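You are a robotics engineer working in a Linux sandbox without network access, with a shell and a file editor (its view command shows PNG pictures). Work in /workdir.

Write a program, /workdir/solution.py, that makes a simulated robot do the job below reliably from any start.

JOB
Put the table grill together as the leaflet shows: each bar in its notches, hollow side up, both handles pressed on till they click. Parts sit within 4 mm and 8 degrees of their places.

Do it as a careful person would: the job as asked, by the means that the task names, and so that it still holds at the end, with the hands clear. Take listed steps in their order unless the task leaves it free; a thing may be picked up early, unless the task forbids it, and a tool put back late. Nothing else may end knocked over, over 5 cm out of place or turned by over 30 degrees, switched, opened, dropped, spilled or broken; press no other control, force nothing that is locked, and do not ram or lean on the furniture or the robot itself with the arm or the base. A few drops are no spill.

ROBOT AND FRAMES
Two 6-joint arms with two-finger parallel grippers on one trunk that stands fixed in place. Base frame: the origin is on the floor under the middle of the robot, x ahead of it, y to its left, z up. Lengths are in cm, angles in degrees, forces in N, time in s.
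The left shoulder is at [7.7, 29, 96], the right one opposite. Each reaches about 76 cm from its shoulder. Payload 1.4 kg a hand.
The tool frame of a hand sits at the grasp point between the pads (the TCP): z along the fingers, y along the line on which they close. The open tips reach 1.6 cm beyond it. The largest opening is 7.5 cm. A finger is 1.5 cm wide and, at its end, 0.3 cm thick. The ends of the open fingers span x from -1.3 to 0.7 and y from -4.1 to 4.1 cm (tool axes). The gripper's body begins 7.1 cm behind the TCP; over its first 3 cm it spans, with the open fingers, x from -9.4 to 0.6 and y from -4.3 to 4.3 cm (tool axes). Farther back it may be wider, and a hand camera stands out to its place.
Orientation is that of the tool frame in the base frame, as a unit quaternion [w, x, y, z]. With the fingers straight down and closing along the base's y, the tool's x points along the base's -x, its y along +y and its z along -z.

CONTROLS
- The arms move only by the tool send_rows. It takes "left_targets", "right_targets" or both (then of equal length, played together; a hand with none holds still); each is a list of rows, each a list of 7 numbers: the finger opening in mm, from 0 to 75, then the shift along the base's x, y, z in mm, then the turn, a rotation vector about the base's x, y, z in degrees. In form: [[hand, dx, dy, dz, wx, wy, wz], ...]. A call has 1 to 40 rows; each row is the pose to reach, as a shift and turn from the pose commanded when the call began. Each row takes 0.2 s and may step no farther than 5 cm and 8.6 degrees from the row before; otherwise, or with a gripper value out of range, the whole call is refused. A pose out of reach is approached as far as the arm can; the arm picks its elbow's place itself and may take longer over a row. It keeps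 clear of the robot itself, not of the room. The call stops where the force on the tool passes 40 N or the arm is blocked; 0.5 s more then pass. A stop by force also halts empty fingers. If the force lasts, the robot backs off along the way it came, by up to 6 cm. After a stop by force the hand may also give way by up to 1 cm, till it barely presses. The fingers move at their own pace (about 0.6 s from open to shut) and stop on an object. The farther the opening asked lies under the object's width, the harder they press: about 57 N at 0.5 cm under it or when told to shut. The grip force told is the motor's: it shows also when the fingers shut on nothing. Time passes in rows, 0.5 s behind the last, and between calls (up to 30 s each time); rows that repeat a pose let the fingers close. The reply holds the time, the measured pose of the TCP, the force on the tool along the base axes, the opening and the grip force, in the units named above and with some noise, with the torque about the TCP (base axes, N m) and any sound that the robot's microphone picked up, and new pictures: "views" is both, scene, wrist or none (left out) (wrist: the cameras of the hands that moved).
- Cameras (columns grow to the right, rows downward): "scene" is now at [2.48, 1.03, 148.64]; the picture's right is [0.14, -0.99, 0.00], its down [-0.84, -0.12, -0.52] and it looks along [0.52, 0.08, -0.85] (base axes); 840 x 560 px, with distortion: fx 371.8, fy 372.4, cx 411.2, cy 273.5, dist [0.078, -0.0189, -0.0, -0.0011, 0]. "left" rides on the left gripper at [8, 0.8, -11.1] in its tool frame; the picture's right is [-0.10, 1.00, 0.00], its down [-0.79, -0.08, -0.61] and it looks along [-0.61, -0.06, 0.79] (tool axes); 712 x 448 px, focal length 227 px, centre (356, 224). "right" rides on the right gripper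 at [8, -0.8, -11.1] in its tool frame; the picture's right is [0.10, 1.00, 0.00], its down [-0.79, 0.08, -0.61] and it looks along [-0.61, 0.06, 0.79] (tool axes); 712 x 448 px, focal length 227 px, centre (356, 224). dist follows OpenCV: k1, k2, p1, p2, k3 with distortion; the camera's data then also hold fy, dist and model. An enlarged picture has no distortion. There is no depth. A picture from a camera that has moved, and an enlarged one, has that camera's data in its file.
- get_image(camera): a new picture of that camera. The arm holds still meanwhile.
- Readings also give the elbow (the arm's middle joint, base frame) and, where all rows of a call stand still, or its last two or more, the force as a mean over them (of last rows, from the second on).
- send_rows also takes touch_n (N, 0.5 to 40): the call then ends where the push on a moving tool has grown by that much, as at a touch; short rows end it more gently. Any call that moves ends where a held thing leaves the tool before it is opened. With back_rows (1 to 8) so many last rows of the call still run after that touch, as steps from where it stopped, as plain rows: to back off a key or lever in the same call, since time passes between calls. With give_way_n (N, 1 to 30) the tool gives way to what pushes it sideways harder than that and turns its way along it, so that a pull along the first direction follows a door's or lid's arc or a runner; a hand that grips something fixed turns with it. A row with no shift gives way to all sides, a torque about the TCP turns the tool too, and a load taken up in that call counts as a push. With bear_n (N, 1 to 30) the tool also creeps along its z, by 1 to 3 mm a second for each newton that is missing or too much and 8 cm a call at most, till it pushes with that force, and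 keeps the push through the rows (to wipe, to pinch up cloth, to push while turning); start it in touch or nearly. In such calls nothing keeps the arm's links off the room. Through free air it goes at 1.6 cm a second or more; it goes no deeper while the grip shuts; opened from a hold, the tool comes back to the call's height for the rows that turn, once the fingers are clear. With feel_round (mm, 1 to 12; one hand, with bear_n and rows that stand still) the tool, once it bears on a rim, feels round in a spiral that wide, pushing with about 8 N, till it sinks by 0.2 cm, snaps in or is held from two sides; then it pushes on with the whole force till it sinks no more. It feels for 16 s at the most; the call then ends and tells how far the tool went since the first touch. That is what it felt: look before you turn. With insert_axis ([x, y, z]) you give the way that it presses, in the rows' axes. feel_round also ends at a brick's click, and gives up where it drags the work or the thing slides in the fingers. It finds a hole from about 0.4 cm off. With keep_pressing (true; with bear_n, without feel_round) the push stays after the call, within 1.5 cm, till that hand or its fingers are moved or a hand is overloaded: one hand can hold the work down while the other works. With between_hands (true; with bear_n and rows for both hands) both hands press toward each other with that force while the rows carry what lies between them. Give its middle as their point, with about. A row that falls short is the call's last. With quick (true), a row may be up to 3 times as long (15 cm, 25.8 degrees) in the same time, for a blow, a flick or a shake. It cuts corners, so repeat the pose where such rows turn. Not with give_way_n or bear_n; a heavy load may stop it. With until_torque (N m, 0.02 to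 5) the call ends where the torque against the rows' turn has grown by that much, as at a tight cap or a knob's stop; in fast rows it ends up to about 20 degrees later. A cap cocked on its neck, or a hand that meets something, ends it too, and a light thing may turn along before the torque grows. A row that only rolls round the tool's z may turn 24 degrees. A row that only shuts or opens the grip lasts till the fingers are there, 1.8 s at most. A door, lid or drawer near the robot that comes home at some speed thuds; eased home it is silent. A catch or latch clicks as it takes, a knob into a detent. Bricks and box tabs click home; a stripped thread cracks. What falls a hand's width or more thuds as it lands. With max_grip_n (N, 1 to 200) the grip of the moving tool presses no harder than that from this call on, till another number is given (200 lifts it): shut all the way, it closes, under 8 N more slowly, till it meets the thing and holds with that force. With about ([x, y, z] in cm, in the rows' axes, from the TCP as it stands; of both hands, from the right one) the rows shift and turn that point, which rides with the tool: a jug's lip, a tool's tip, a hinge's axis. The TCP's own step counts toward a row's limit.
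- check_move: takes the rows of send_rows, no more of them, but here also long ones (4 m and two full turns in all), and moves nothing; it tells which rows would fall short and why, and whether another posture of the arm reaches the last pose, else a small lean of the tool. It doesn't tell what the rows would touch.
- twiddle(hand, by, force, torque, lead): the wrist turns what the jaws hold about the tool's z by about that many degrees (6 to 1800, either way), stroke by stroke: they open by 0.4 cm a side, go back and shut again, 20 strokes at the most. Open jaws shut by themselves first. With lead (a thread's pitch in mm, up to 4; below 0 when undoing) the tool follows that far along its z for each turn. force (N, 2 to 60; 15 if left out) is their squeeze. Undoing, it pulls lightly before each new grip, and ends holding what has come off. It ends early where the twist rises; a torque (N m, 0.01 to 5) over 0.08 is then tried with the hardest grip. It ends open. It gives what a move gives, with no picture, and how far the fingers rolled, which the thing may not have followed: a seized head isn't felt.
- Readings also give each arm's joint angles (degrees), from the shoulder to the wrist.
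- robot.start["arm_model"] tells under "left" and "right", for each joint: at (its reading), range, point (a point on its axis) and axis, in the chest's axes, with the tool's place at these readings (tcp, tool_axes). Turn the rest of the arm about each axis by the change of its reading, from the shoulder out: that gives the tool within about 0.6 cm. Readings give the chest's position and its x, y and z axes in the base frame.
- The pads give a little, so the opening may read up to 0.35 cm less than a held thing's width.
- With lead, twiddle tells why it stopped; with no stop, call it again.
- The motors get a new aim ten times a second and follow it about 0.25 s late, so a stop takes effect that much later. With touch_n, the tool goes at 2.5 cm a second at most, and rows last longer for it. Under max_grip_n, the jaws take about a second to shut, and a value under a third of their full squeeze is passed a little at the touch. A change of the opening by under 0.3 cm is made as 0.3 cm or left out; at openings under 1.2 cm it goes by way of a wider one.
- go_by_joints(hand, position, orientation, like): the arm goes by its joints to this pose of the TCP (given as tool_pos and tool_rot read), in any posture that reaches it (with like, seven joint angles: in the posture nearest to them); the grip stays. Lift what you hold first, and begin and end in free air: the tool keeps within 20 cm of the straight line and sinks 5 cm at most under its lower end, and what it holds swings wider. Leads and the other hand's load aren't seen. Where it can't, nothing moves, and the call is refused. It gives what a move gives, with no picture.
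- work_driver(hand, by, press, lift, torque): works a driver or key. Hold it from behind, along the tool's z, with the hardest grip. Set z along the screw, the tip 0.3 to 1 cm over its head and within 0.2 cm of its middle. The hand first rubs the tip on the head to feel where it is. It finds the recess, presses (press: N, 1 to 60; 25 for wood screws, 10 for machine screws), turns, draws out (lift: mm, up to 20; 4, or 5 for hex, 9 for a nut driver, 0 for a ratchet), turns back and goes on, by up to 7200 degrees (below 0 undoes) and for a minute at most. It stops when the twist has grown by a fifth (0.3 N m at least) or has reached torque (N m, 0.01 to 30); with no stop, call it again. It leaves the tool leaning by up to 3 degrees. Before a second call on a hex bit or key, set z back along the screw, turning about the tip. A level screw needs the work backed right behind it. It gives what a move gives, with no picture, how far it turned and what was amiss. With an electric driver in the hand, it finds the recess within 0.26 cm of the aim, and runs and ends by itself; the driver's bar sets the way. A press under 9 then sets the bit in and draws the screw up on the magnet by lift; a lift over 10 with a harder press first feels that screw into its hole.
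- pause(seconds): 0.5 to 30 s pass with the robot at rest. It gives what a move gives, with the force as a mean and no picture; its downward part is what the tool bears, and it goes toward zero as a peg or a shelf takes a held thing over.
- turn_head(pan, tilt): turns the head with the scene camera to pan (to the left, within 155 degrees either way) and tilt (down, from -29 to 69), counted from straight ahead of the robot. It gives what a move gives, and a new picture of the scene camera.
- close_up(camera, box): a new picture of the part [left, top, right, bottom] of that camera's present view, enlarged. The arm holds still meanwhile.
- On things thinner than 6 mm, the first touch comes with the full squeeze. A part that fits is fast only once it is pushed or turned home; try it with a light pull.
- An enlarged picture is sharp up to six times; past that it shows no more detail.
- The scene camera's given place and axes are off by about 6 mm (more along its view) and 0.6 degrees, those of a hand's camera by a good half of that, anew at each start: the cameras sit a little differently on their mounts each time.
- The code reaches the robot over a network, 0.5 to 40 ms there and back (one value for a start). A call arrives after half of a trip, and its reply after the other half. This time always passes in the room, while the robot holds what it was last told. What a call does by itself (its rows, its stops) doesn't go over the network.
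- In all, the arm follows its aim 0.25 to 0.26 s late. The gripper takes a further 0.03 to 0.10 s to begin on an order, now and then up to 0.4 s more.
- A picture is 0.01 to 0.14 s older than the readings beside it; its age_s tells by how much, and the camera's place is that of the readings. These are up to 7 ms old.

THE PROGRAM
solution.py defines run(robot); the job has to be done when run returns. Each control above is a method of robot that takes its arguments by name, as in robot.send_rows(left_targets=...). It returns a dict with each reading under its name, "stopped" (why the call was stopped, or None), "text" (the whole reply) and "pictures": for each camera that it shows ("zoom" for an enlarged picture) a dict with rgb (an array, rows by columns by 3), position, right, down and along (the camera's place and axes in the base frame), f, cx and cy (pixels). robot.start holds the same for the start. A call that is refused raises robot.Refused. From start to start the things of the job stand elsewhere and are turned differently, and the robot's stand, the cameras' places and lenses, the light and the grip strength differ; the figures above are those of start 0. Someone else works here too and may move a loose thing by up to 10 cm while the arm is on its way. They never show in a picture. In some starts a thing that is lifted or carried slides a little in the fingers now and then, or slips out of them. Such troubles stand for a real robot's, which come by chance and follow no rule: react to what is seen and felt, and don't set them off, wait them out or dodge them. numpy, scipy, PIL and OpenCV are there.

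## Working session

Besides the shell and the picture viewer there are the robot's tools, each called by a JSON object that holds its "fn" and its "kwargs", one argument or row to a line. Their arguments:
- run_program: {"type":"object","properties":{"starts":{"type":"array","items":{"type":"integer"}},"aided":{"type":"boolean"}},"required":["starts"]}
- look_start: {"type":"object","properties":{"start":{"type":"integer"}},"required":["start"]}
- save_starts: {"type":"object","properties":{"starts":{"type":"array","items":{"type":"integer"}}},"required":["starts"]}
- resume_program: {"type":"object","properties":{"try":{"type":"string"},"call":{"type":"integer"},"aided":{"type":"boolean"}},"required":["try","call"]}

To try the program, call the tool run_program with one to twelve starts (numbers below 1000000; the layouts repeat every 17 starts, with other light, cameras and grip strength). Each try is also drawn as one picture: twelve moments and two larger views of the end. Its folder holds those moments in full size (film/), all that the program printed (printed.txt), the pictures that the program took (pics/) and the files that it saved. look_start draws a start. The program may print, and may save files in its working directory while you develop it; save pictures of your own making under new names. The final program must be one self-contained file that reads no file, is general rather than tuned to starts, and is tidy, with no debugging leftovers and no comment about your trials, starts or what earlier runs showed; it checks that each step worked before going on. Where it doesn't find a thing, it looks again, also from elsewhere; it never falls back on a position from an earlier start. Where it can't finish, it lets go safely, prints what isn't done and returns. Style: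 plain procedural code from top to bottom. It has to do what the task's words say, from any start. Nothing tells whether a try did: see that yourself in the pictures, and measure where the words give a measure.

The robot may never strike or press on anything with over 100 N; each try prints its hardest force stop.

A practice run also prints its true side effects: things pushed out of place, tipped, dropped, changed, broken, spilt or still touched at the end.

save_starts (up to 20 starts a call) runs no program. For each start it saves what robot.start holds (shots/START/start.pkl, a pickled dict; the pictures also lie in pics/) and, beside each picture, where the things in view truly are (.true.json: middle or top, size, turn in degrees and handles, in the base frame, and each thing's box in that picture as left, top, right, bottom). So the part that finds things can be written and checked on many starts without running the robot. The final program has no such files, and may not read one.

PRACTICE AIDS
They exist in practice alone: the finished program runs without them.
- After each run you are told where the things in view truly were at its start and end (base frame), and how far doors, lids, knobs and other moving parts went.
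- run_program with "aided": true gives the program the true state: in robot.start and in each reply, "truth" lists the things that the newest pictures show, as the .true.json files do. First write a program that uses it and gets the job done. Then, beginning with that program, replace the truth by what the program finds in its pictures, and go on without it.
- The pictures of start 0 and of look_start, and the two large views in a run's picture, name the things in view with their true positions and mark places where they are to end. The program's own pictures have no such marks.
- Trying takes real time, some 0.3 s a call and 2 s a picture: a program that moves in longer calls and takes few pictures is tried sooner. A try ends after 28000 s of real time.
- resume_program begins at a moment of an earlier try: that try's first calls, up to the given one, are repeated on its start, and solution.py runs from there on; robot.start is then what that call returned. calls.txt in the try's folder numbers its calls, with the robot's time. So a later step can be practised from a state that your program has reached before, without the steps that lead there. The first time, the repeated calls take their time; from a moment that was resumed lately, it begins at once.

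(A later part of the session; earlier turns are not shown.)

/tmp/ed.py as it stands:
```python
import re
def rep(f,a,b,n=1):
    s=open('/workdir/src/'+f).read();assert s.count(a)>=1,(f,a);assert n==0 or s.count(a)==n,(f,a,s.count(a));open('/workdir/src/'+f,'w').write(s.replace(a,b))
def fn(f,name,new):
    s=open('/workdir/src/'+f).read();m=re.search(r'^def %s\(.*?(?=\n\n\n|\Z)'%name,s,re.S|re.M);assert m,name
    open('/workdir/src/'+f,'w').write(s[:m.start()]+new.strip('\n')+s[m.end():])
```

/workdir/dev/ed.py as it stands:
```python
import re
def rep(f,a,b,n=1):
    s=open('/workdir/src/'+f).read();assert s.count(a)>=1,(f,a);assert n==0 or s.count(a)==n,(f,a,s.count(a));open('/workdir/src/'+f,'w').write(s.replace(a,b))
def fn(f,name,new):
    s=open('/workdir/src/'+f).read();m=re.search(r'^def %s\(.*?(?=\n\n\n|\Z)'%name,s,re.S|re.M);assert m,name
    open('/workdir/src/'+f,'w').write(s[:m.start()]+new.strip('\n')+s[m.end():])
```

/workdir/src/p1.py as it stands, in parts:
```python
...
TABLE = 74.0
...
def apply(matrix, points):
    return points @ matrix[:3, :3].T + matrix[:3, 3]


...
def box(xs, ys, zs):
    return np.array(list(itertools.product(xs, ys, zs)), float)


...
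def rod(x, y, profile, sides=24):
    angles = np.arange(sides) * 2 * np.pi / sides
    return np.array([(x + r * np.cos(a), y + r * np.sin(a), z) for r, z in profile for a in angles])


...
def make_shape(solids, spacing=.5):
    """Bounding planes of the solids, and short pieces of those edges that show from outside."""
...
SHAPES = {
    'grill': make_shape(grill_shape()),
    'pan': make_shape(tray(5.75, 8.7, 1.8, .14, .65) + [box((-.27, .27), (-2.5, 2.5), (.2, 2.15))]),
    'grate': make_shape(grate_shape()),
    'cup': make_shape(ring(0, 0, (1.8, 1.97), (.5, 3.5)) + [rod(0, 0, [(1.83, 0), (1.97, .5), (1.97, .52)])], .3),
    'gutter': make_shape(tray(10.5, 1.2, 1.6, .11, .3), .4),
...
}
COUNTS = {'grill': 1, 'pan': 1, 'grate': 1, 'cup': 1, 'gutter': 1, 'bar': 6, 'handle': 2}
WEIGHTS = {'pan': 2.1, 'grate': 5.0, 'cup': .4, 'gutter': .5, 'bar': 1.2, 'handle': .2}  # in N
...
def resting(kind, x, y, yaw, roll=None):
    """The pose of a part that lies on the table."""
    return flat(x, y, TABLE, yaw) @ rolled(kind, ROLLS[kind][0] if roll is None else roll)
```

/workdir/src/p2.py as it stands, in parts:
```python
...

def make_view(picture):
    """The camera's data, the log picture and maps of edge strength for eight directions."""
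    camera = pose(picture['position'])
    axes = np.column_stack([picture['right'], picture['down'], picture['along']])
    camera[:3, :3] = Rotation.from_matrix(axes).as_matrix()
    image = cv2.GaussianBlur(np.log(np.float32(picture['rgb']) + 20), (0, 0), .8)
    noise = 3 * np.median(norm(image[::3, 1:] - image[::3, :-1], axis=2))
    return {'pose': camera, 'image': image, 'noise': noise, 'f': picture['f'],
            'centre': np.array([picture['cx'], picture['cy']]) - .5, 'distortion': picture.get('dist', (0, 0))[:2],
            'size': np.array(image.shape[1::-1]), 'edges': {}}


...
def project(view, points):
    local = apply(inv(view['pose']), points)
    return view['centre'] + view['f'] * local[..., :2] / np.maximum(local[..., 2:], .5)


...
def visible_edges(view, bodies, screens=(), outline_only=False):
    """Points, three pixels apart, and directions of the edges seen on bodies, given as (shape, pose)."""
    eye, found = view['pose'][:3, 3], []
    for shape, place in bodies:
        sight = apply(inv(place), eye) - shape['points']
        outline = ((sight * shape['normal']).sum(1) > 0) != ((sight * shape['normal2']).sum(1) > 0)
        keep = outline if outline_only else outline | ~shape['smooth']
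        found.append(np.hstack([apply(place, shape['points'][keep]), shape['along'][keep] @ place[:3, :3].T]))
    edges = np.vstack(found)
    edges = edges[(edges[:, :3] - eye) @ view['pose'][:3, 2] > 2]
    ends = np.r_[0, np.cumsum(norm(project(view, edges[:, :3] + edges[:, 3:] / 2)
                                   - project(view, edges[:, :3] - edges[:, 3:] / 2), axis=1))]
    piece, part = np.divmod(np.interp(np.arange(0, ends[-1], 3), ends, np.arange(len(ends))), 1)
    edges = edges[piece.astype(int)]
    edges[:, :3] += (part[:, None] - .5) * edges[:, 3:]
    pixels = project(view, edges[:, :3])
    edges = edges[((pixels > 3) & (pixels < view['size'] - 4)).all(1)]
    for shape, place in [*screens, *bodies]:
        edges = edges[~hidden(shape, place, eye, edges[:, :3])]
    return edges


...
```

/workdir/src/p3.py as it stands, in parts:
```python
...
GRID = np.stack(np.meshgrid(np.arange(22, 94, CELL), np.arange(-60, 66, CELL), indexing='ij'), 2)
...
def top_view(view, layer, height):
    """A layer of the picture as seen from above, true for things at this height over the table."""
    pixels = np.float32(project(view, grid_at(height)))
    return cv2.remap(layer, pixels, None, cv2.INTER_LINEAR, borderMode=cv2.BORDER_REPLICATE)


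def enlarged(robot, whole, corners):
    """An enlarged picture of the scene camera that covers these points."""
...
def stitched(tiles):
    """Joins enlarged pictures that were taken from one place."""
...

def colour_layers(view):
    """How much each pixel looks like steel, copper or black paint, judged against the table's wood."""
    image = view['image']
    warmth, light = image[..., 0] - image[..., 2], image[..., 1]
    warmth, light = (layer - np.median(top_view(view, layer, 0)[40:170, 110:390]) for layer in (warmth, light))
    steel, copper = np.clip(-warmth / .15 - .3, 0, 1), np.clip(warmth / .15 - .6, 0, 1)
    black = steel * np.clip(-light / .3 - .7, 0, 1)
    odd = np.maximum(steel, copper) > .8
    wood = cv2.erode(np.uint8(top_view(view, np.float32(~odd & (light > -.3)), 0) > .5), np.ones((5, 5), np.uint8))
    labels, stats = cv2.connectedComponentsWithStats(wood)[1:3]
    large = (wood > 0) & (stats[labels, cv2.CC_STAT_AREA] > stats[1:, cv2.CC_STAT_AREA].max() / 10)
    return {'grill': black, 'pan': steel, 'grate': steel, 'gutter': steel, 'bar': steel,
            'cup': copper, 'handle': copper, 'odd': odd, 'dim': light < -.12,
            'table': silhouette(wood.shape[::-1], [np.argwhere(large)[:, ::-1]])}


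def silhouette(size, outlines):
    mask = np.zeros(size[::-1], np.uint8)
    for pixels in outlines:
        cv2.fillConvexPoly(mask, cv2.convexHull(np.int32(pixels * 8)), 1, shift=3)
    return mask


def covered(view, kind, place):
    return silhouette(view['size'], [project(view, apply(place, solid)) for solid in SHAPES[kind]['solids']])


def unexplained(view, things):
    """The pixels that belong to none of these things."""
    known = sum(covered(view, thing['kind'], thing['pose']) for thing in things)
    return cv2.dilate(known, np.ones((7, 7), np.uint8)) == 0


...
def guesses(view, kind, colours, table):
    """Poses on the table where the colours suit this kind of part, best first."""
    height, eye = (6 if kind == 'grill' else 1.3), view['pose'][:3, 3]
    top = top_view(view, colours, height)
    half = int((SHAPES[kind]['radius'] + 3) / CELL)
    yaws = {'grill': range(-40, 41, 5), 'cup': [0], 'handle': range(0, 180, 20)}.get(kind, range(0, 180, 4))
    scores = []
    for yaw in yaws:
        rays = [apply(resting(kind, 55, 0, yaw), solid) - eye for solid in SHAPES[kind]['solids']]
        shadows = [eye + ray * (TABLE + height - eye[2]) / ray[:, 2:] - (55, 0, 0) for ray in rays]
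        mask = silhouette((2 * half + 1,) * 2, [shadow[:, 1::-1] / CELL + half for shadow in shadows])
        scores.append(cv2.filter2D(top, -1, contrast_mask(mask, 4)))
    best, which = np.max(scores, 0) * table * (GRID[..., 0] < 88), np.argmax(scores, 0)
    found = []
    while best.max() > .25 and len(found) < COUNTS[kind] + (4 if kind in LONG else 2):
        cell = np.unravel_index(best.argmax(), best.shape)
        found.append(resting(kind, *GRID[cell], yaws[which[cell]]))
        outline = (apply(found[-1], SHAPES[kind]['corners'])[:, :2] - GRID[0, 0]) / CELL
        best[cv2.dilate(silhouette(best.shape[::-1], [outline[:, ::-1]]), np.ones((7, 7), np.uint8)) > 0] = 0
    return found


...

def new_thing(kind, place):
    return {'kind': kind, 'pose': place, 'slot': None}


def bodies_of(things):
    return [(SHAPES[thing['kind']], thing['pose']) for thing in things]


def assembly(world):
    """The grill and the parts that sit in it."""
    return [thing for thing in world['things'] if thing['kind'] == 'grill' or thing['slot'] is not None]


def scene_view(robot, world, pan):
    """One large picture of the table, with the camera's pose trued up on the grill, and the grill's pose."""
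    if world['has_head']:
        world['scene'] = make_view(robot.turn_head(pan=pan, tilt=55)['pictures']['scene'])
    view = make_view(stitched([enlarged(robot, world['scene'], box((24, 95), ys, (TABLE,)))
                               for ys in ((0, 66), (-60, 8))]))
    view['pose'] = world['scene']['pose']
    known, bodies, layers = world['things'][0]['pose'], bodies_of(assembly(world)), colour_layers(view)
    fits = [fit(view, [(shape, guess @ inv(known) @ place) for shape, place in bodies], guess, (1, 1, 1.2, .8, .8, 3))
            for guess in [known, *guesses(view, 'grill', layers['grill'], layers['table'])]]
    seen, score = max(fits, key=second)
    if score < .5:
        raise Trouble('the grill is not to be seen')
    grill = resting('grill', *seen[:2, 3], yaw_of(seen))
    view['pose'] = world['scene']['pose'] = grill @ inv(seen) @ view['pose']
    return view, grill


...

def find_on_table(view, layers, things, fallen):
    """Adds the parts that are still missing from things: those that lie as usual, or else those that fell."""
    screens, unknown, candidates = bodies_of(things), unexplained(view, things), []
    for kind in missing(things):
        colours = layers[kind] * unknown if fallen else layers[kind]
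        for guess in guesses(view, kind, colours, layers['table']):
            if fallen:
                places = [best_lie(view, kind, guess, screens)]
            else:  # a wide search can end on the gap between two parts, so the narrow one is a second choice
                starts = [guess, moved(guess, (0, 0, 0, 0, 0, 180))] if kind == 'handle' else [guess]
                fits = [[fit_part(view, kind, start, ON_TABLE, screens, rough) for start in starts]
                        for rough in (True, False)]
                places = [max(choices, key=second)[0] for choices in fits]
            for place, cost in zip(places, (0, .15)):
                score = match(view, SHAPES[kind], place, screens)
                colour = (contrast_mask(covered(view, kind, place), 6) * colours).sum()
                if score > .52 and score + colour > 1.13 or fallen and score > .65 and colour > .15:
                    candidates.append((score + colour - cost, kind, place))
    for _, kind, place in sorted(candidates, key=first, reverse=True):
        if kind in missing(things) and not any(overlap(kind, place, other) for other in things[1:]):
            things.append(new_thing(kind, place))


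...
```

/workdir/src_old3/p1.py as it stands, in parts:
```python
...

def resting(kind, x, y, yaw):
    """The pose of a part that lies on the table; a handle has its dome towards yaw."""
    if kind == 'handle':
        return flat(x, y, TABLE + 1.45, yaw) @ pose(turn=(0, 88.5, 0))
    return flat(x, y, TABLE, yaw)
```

View /workdir/pics/o1.png

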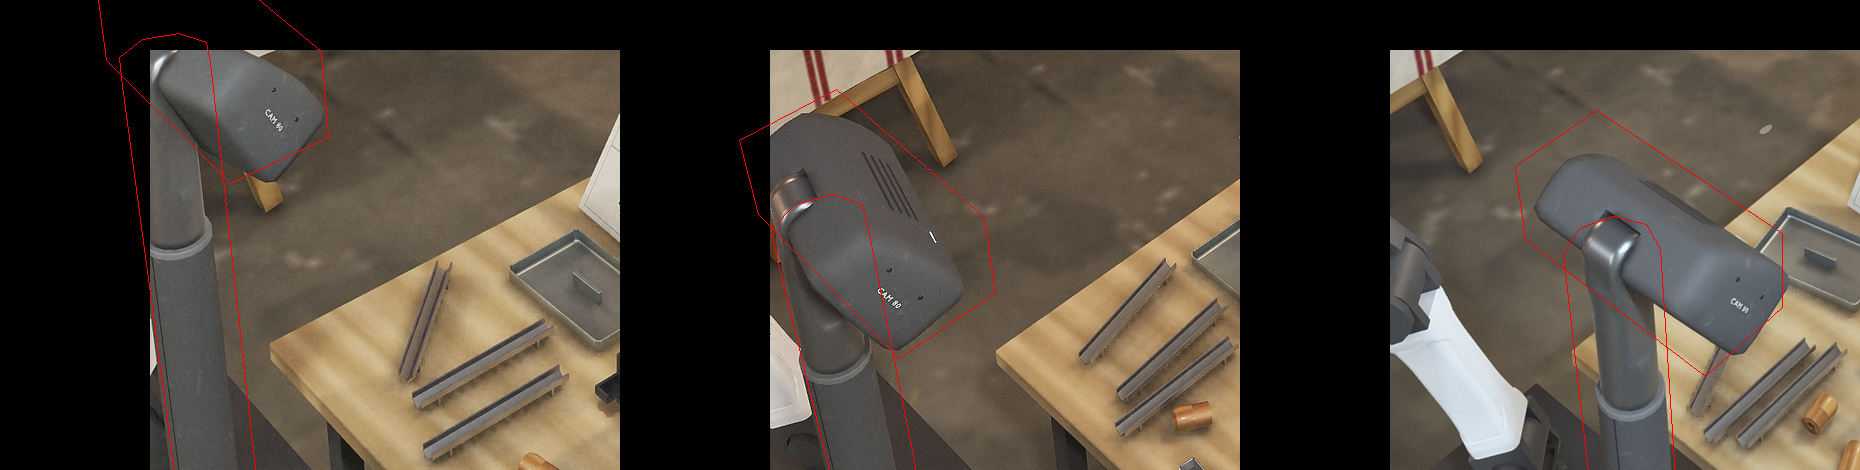

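```bash
cd /workdir && python - <<'P'
exec(open('/workdir/dev/ed.py').read())
rep('p1.py','''COUNTS = {''','''MAST = make_shape([box((-5, 4), (-10.5, 10.5), (148, 156.5)), rod(-4.3, 0, [(3.6, 96), (3.6, 154)], 8)], 20)
COUNTS = {''')
rep('p2.py','''def make_view(picture):
    """The camera's data, the log picture and maps of edge strength for eight directions."""''','''def make_view(picture, screens=()):
    """The camera's data, the log picture, maps of edge strength, and the parts of the robot that are in the way."""''')
rep('p2.py',"""'edges': {}}""","""'edges': {}, 'screens': screens}""")
rep('p2.py',"for shape, place in [*screens, *bodies]:","for shape, place in [*view['screens'], *screens, *bodies]:")
fn('p3.py','colour_layers','''def colour_layers(view):
    """How much each pixel looks like steel, copper or black paint, judged against the table's wood."""
    image, clear = view['image'], np.float32(1 - covered(view, view['screens']))
    clear[[0, -1]] = clear[:, [0, -1]] = 0
    in_sight = top_view(view, clear, 0) > .5
    middle = in_sight & (abs(GRID - (48, 2)) < (16, 35)).all(2)
    warmth, light = image[..., 0] - image[..., 2], image[..., 1]
    warmth, light = (clear * (layer - np.median(top_view(view, layer, 0)[middle])) for layer in (warmth, light))
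    steel, copper = np.clip(-warmth / .15 - .3, 0, 1), np.clip(warmth / .15 - .6, 0, 1)
    black = steel * np.clip(-light / .3 - .7, 0, 1)
    odd = np.maximum(steel, copper) > .8
    wood = np.uint8(in_sight & (top_view(view, np.float32(~odd & (light > -.3)), 0) > .5))
    wood = cv2.erode(wood, np.ones((5, 5), np.uint8))
    labels, stats = cv2.connectedComponentsWithStats(wood)[1:3]
    large = (wood > 0) & (stats[labels, cv2.CC_STAT_AREA] > stats[1:, cv2.CC_STAT_AREA].max() / 10)
    return {'grill': black, 'pan': steel, 'grate': steel, 'gutter': steel, 'bar': steel,
            'cup': copper, 'handle': copper, 'odd': odd, 'dim': light < -.12,
            'table': in_sight * silhouette(wood.shape[::-1], [np.argwhere(large)[:, ::-1]])}
''')
fn('p3.py','covered','''def covered(view, bodies):
    outlines = [project(view, apply(place, solid)) for shape, place in bodies for solid in shape['solids']]
    return silhouette(view['size'], outlines)
''')
rep('p3.py','''    known = sum(covered(view, thing['kind'], thing['pose']) for thing in things)
    return cv2.dilate(known, np.ones((7, 7), np.uint8)) == 0
''','''    return cv2.dilate(covered(view, bodies_of(things)), np.ones((7, 7), np.uint8)) == 0
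''')
rep('p3.py',"covered(view, kind, place), 6)","covered(view, [(SHAPES[kind], place)]), 6)")
rep('p3.py','''    top = top_view(view, colours, height)
''','''    top, (x, y) = top_view(view, colours, height), GRID[table > 0].mean(0)
''')
rep('p3.py',"resting(kind, 55, 0, yaw)","resting(kind, x, y, yaw)")
rep('p3.py',"- (55, 0, 0) for ray","- (x, y, 0) for ray")
fn('p3.py','new_thing','''def new_thing(kind, place, view=None):
    return {'kind': kind, 'pose': place, 'slot': None, 'seen_in': view}
''')
rep('p3.py','''    view = make_view(stitched([enlarged(robot, world['scene'], box((24, 95), ys, (TABLE,)))
                               for ys in ((0, 66), (-60, 8))]))
    view['pose'] = world['scene']['pose']
    known, bodies, layers = world['things'][0]['pose'], bodies_of(assembly(world)), colour_layers(view)
''','''    view = enlarged_view(robot, world['scene'], [box((24, 95), ys, (TABLE,)) for ys in ((0, 66), (-60, 8))])
    known, bodies, layers = world['things'][0]['pose'], bodies_of(assembly(world)), colour_layers(view)
''')
rep('p3.py','''def colour_layers(view):''','''def enlarged_view(robot, whole, regions):
    """One enlarged view of all these regions, with the pose and the screens of the whole view."""
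    view = make_view(stitched([enlarged(robot, whole, corners) for corners in regions]), whole['screens'])
    return {**view, 'pose': whole['pose']}


def colour_layers(view):''')
rep('p3.py','''def find_on_table(view, layers, things, fallen):''','''def find_on_table(view, things, fallen):''')
rep('p3.py','''    screens, unknown, candidates = bodies_of(things), unexplained(view, things), []
''','''    layers, screens, unknown, candidates = view['layers'], bodies_of(things), unexplained(view, things), []
''')
P
grep -n "layers" src/p6.py src/p3.py | cut -c1-140
```

```text
src/p6.py:295:    layers = colour_layers(view)
src/p6.py:309:        find_on_table(view, layers, things, fallen)
src/p6.py:310:    world.update(things=things, obstacles=obstacle_points(view, layers, things),
src/p6.py:311:                 table=cv2.erode(layers['table'], np.ones((21, 21), np.uint8)))
src/p3.py:39:        layers = np.float32(np.dstack([tile['rgb'], np.ones(tile['rgb'].shape[:2])]) * ramp[:, None])
src/p3.py:40:        layers = cv2.warpAffine(layers, np.column_stack([scale * np.eye(2), shift]), tuple(size), flags=cv2.INTER_CUBIC)
src/p3.py:41:        total, weights = total + layers[..., :3], weights + np.maximum(layers[..., 3:], 0)
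src/p3.py:51:def colour_layers(view):
src/p3.py:116:def obstacle_points(view, layers, things):
src/p3.py:119:    tops = cv2.morphologyEx(np.float32(layers['odd'] & unknown), cv2.MORPH_OPEN, np.ones((7, 7), np.uint8))
src/p3.py:120:    sides = np.float32((layers['odd'] | layers['dim']) & unknown)
src/p3.py:121:    standing, heights = layers['table'] > 0, np.zeros(GRID.shape[:2])
src/p3.py:148:    known, bodies, layers = world['things'][0]['pose'], bodies_of(assembly(world)), colour_layers(view)
src/p3.py:150:            for guess in [known, *guesses(view, 'grill', layers['grill'], layers['table'])]]
src/p3.py:180:    layers, screens, unknown, candidates = view['layers'], bodies_of(things), unexplained(view, things), []
src/p3.py:182:        colours = layers[kind] * unknown if fallen else layers[kind]
src/p3.py:183:        for guess in guesses(view, kind, colours, layers['table']):
```

```bash
cd /workdir; wc -l src/*.py; cat mk.sh; cat src/p3.py
```

```text
  220 src/p1.py
  187 src/p2.py
  204 src/p3.py
  289 src/p4.py
  277 src/p5.py
  391 src/p6.py
 1568 total
#!/bin/bash
# usage: mk.sh [extra python lines]
cd /workdir; for f in src/p?.py; do cat $f; echo; echo; done | cat -s > /tmp/a.py; python - <<'P'
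import glob
open('/workdir/solution.py','w').write('\n\n\n'.join(open(f).read().strip('\n') for f in sorted(glob.glob('/workdir/src/p?.py')))+'\n')
P
if [ "$1" != final ]; then cat dev/tail.py >> solution.py; echo -e "$1" >> solution.py; fi
python -m py_compile solution.py && wc -l solution.py
# ---------------------------------------------------------------- the survey of the table

CELL = .25
GRID = np.stack(np.meshgrid(np.arange(22, 94, CELL), np.arange(-60, 66, CELL), indexing='ij'), 2)
ON_TABLE = (.6, .6, .06, .3, .3, 5)  # likely errors of a part that lies flat
ASKEW = (.7, .7, .7, 7, 7, 5)  # and of one that lies on something


def grid_at(height):
    return np.dstack([GRID, np.full(GRID.shape[:2], TABLE + height)])


def top_view(view, layer, height):
    """A layer of the picture as seen from above, true for things at this height over the table."""
    pixels = np.float32(project(view, grid_at(height)))
    return cv2.remap(layer, pixels, None, cv2.INTER_LINEAR, borderMode=cv2.BORDER_REPLICATE)


def enlarged(robot, whole, corners):
    """An enlarged picture of the scene camera that covers these points."""
    offsets = project(whole, corners) - whole['centre']
    squares = (offsets ** 2).sum(1, keepdims=True) / whole['f'] ** 2
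    pixels = whole['centre'] + offsets * (1 + whole['distortion'][0] * squares + whole['distortion'][1] * squares ** 2)
    low, high = np.maximum(pixels.min(0), 0), np.minimum(pixels.max(0), whole['size'])
    return robot.close_up(camera='scene', box=[int(v) for v in (*low, *high)])['pictures']['zoom']


def stitched(tiles):
    """Joins enlarged pictures that were taken from one place."""
    f = max(tile['f'] for tile in tiles)
    corners = np.array([(np.array([u, v]) - (tile['cx'], tile['cy'])) * f / tile['f']
                        for tile in tiles for u, v in ((0, 0), tile['rgb'].shape[1::-1])])
    centre, size = -corners.min(0), np.ptp(corners, axis=0).astype(int)
    total, weights = 0, 1e-6
    for tile in tiles:
        scale = f / tile['f']
        shift = centre - .5 - scale * (np.array([tile['cx'], tile['cy']]) - .5)
        ramp = np.minimum(np.arange(tile['rgb'].shape[1]), np.arange(tile['rgb'].shape[1])[::-1]) + 1.
        layers = np.float32(np.dstack([tile['rgb'], np.ones(tile['rgb'].shape[:2])]) * ramp[:, None])
        layers = cv2.warpAffine(layers, np.column_stack([scale * np.eye(2), shift]), tuple(size), flags=cv2.INTER_CUBIC)
        total, weights = total + layers[..., :3], weights + np.maximum(layers[..., 3:], 0)
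    return dict(tiles[0], rgb=np.clip(total / weights, 0, 255), f=f, cx=centre[0], cy=centre[1])


def enlarged_view(robot, whole, regions):
    """One enlarged view of all these regions, with the pose and the screens of the whole view."""
    view = make_view(stitched([enlarged(robot, whole, corners) for corners in regions]), whole['screens'])
    return {**view, 'pose': whole['pose']}


def colour_layers(view):
    """How much each pixel looks like steel, copper or black paint, judged against the table's wood."""
    image, clear = view['image'], np.float32(1 - covered(view, view['screens']))
    clear[[0, -1]] = clear[:, [0, -1]] = 0
    in_sight = top_view(view, clear, 0) > .5
    middle = in_sight & (abs(GRID - (48, 2)) < (16, 35)).all(2)
    warmth, light = image[..., 0] - image[..., 2], image[..., 1]
    warmth, light = (clear * (layer - np.median(top_view(view, layer, 0)[middle])) for layer in (warmth, light))
    steel, copper = np.clip(-warmth / .15 - .3, 0, 1), np.clip(warmth / .15 - .6, 0, 1)
    black = steel * np.clip(-light / .3 - .7, 0, 1)
    odd = np.maximum(steel, copper) > .8
    wood = np.uint8(in_sight & (top_view(view, np.float32(~odd & (light > -.3)), 0) > .5))
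    wood = cv2.erode(wood, np.ones((5, 5), np.uint8))
    labels, stats = cv2.connectedComponentsWithStats(wood)[1:3]
    large = (wood > 0) & (stats[labels, cv2.CC_STAT_AREA] > stats[1:, cv2.CC_STAT_AREA].max() / 10)
    return {'grill': black, 'pan': steel, 'grate': steel, 'gutter': steel, 'bar': steel,
            'cup': copper, 'handle': copper, 'odd': odd, 'dim': light < -.12,
            'table': in_sight * silhouette(wood.shape[::-1], [np.argwhere(large)[:, ::-1]])}


def silhouette(size, outlines):
    mask = np.zeros(size[::-1], np.uint8)
    for pixels in outlines:
        cv2.fillConvexPoly(mask, cv2.convexHull(np.int32(pixels * 8)), 1, shift=3)
    return mask


def covered(view, bodies):
    outlines = [project(view, apply(place, solid)) for shape, place in bodies for solid in shape['solids']]
    return silhouette(view['size'], outlines)


def unexplained(view, things):
    """The pixels that belong to none of these things."""
    return cv2.dilate(covered(view, bodies_of(things)), np.ones((7, 7), np.uint8)) == 0


def contrast_mask(mask, width):
    """Weights that take the mean inside the mask less the mean of a band around it."""
    band = cv2.dilate(mask, np.ones((2 * width + 1,) * 2, np.uint8)) - mask
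    return np.float32(mask / max(mask.sum(), 1) - band / max(band.sum(), 1))


def guesses(view, kind, colours, table):
    """Poses on the table where the colours suit this kind of part, best first."""
    height, eye = (6 if kind == 'grill' else 1.3), view['pose'][:3, 3]
    top, (x, y) = top_view(view, colours, height), GRID[table > 0].mean(0)
    half = int((SHAPES[kind]['radius'] + 3) / CELL)
    yaws = {'grill': range(-40, 41, 5), 'cup': [0], 'handle': range(0, 180, 20)}.get(kind, range(0, 180, 4))
    scores = []
    for yaw in yaws:
        rays = [apply(resting(kind, x, y, yaw), solid) - eye for solid in SHAPES[kind]['solids']]
        shadows = [eye + ray * (TABLE + height - eye[2]) / ray[:, 2:] - (x, y, 0) for ray in rays]
        mask = silhouette((2 * half + 1,) * 2, [shadow[:, 1::-1] / CELL + half for shadow in shadows])
        scores.append(cv2.filter2D(top, -1, contrast_mask(mask, 4)))
    best, which = np.max(scores, 0) * table * (GRID[..., 0] < 88), np.argmax(scores, 0)
    found = []
    while best.max() > .25 and len(found) < COUNTS[kind] + (4 if kind in LONG else 2):
        cell = np.unravel_index(best.argmax(), best.shape)
        found.append(resting(kind, *GRID[cell], yaws[which[cell]]))
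        outline = (apply(found[-1], SHAPES[kind]['corners'])[:, :2] - GRID[0, 0]) / CELL
        best[cv2.dilate(silhouette(best.shape[::-1], [outline[:, ::-1]]), np.ones((7, 7), np.uint8)) > 0] = 0
    return found


def obstacle_points(view, layers, things):
    """Points on whatever else stands on the table: columns that are unlike bare wood from foot to top."""
    unknown = unexplained(view, things)
    tops = cv2.morphologyEx(np.float32(layers['odd'] & unknown), cv2.MORPH_OPEN, np.ones((7, 7), np.uint8))
    sides = np.float32((layers['odd'] | layers['dim']) & unknown)
    standing, heights = layers['table'] > 0, np.zeros(GRID.shape[:2])
    for height in np.arange(0, 8.1, .5):
        standing &= top_view(view, sides, height) > .5
        heights[standing & (top_view(view, tops, height) > .5)] = height
    heights, cells = cv2.dilate(heights, np.ones((3, 3), np.uint8))[::3, ::3], GRID[::3, ::3]
    return np.vstack([np.column_stack([cells[heights > drop], TABLE + heights[heights > drop] - drop])
                      for drop in np.arange(0, 8, 1.5)])


def new_thing(kind, place, view=None):
    return {'kind': kind, 'pose': place, 'slot': None, 'seen_in': view}


def bodies_of(things):
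    return [(SHAPES[thing['kind']], thing['pose']) for thing in things]


def assembly(world):
    """The grill and the parts that sit in it."""
    return [thing for thing in world['things'] if thing['kind'] == 'grill' or thing['slot'] is not None]


def scene_view(robot, world, pan):
    """One large picture of the table, with the camera's pose trued up on the grill, and the grill's pose."""
    if world['has_head']:
        world['scene'] = make_view(robot.turn_head(pan=pan, tilt=55)['pictures']['scene'])
    view = enlarged_view(robot, world['scene'], [box((24, 95), ys, (TABLE,)) for ys in ((0, 66), (-60, 8))])
    known, bodies, layers = world['things'][0]['pose'], bodies_of(assembly(world)), colour_layers(view)
    fits = [fit(view, [(shape, guess @ inv(known) @ place) for shape, place in bodies], guess, (1, 1, 1.2, .8, .8, 3))
            for guess in [known, *guesses(view, 'grill', layers['grill'], layers['table'])]]
    seen, score = max(fits, key=second)
    if score < .5:
        raise Trouble('the grill is not to be seen')
    grill = resting('grill', *seen[:2, 3], yaw_of(seen))
    view['pose'] = world['scene']['pose'] = grill @ inv(seen) @ view['pose']
    return view, grill


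def overlap(kind, place, other):
    """Whether a part at this place would share its room with another thing."""
    points = apply(inv(other['pose']) @ place, SHAPES[kind]['points'])
    corners = SHAPES[other['kind']]['corners']
    return ((points > corners.min(0) - .2) & (points < corners.max(0) + .2)).all(1).mean() > .3


def best_lie(view, kind, place, screens):
    """The most likely pose for a part about here, which may lie any way up, flat or askew."""
    x, y, _ = apply(place, SHAPES[kind]['middle'])
    starts = [resting(kind, x, y, yaw_of(place) + turn, roll) for roll in ROLLS[kind]
              for turn in (range(0, 180, 30) if kind in ROUND and roll % 180 else [0])]
    tries = [(start, ON_TABLE, 1) for start in starts]
    tries += [(moved(start, (0, 0, 1)), ASKEW, .7) for start in starts if kind not in ROUND]
    fits = [(fit_part(view, kind, start, spread, screens)[0], trust) for start, spread, trust in tries]
    fits.append((fit_part(view, kind, starts[0], ON_TABLE, screens, rough=False)[0], .9))
    return max(fits, key=lambda item: item[1] * evidence(view, kind, item[0], screens))[0]


def find_on_table(view, things, fallen):
    """Adds the parts that are still missing from things: those that lie as usual, or else those that fell."""
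    layers, screens, unknown, candidates = view['layers'], bodies_of(things), unexplained(view, things), []
    for kind in missing(things):
        colours = layers[kind] * unknown if fallen else layers[kind]
        for guess in guesses(view, kind, colours, layers['table']):
            if fallen:
                places = [best_lie(view, kind, guess, screens)]
            else:  # a wide search can end on the gap between two parts, so the narrow one is a second choice
                starts = [guess, moved(guess, (0, 0, 0, 0, 0, 180))] if kind == 'handle' else [guess]
                fits = [[fit_part(view, kind, start, ON_TABLE, screens, rough) for start in starts]
                        for rough in (True, False)]
                places = [max(choices, key=second)[0] for choices in fits]
            for place, cost in zip(places, (0, .15)):
                score = match(view, SHAPES[kind], place, screens)
                colour = (contrast_mask(covered(view, [(SHAPES[kind], place)]), 6) * colours).sum()
                if score > .52 and score + colour > 1.13 or fallen and score > .65 and colour > .15:
                    candidates.append((score + colour - cost, kind, place))
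    for _, kind, place in sorted(candidates, key=first, reverse=True):
        if kind in missing(things) and not any(overlap(kind, place, other) for other in things[1:]):
            things.append(new_thing(kind, place))


def missing(things):
    return [kind for kind, count in COUNTS.items() if sum(thing['kind'] == kind for thing in things) < count]
```

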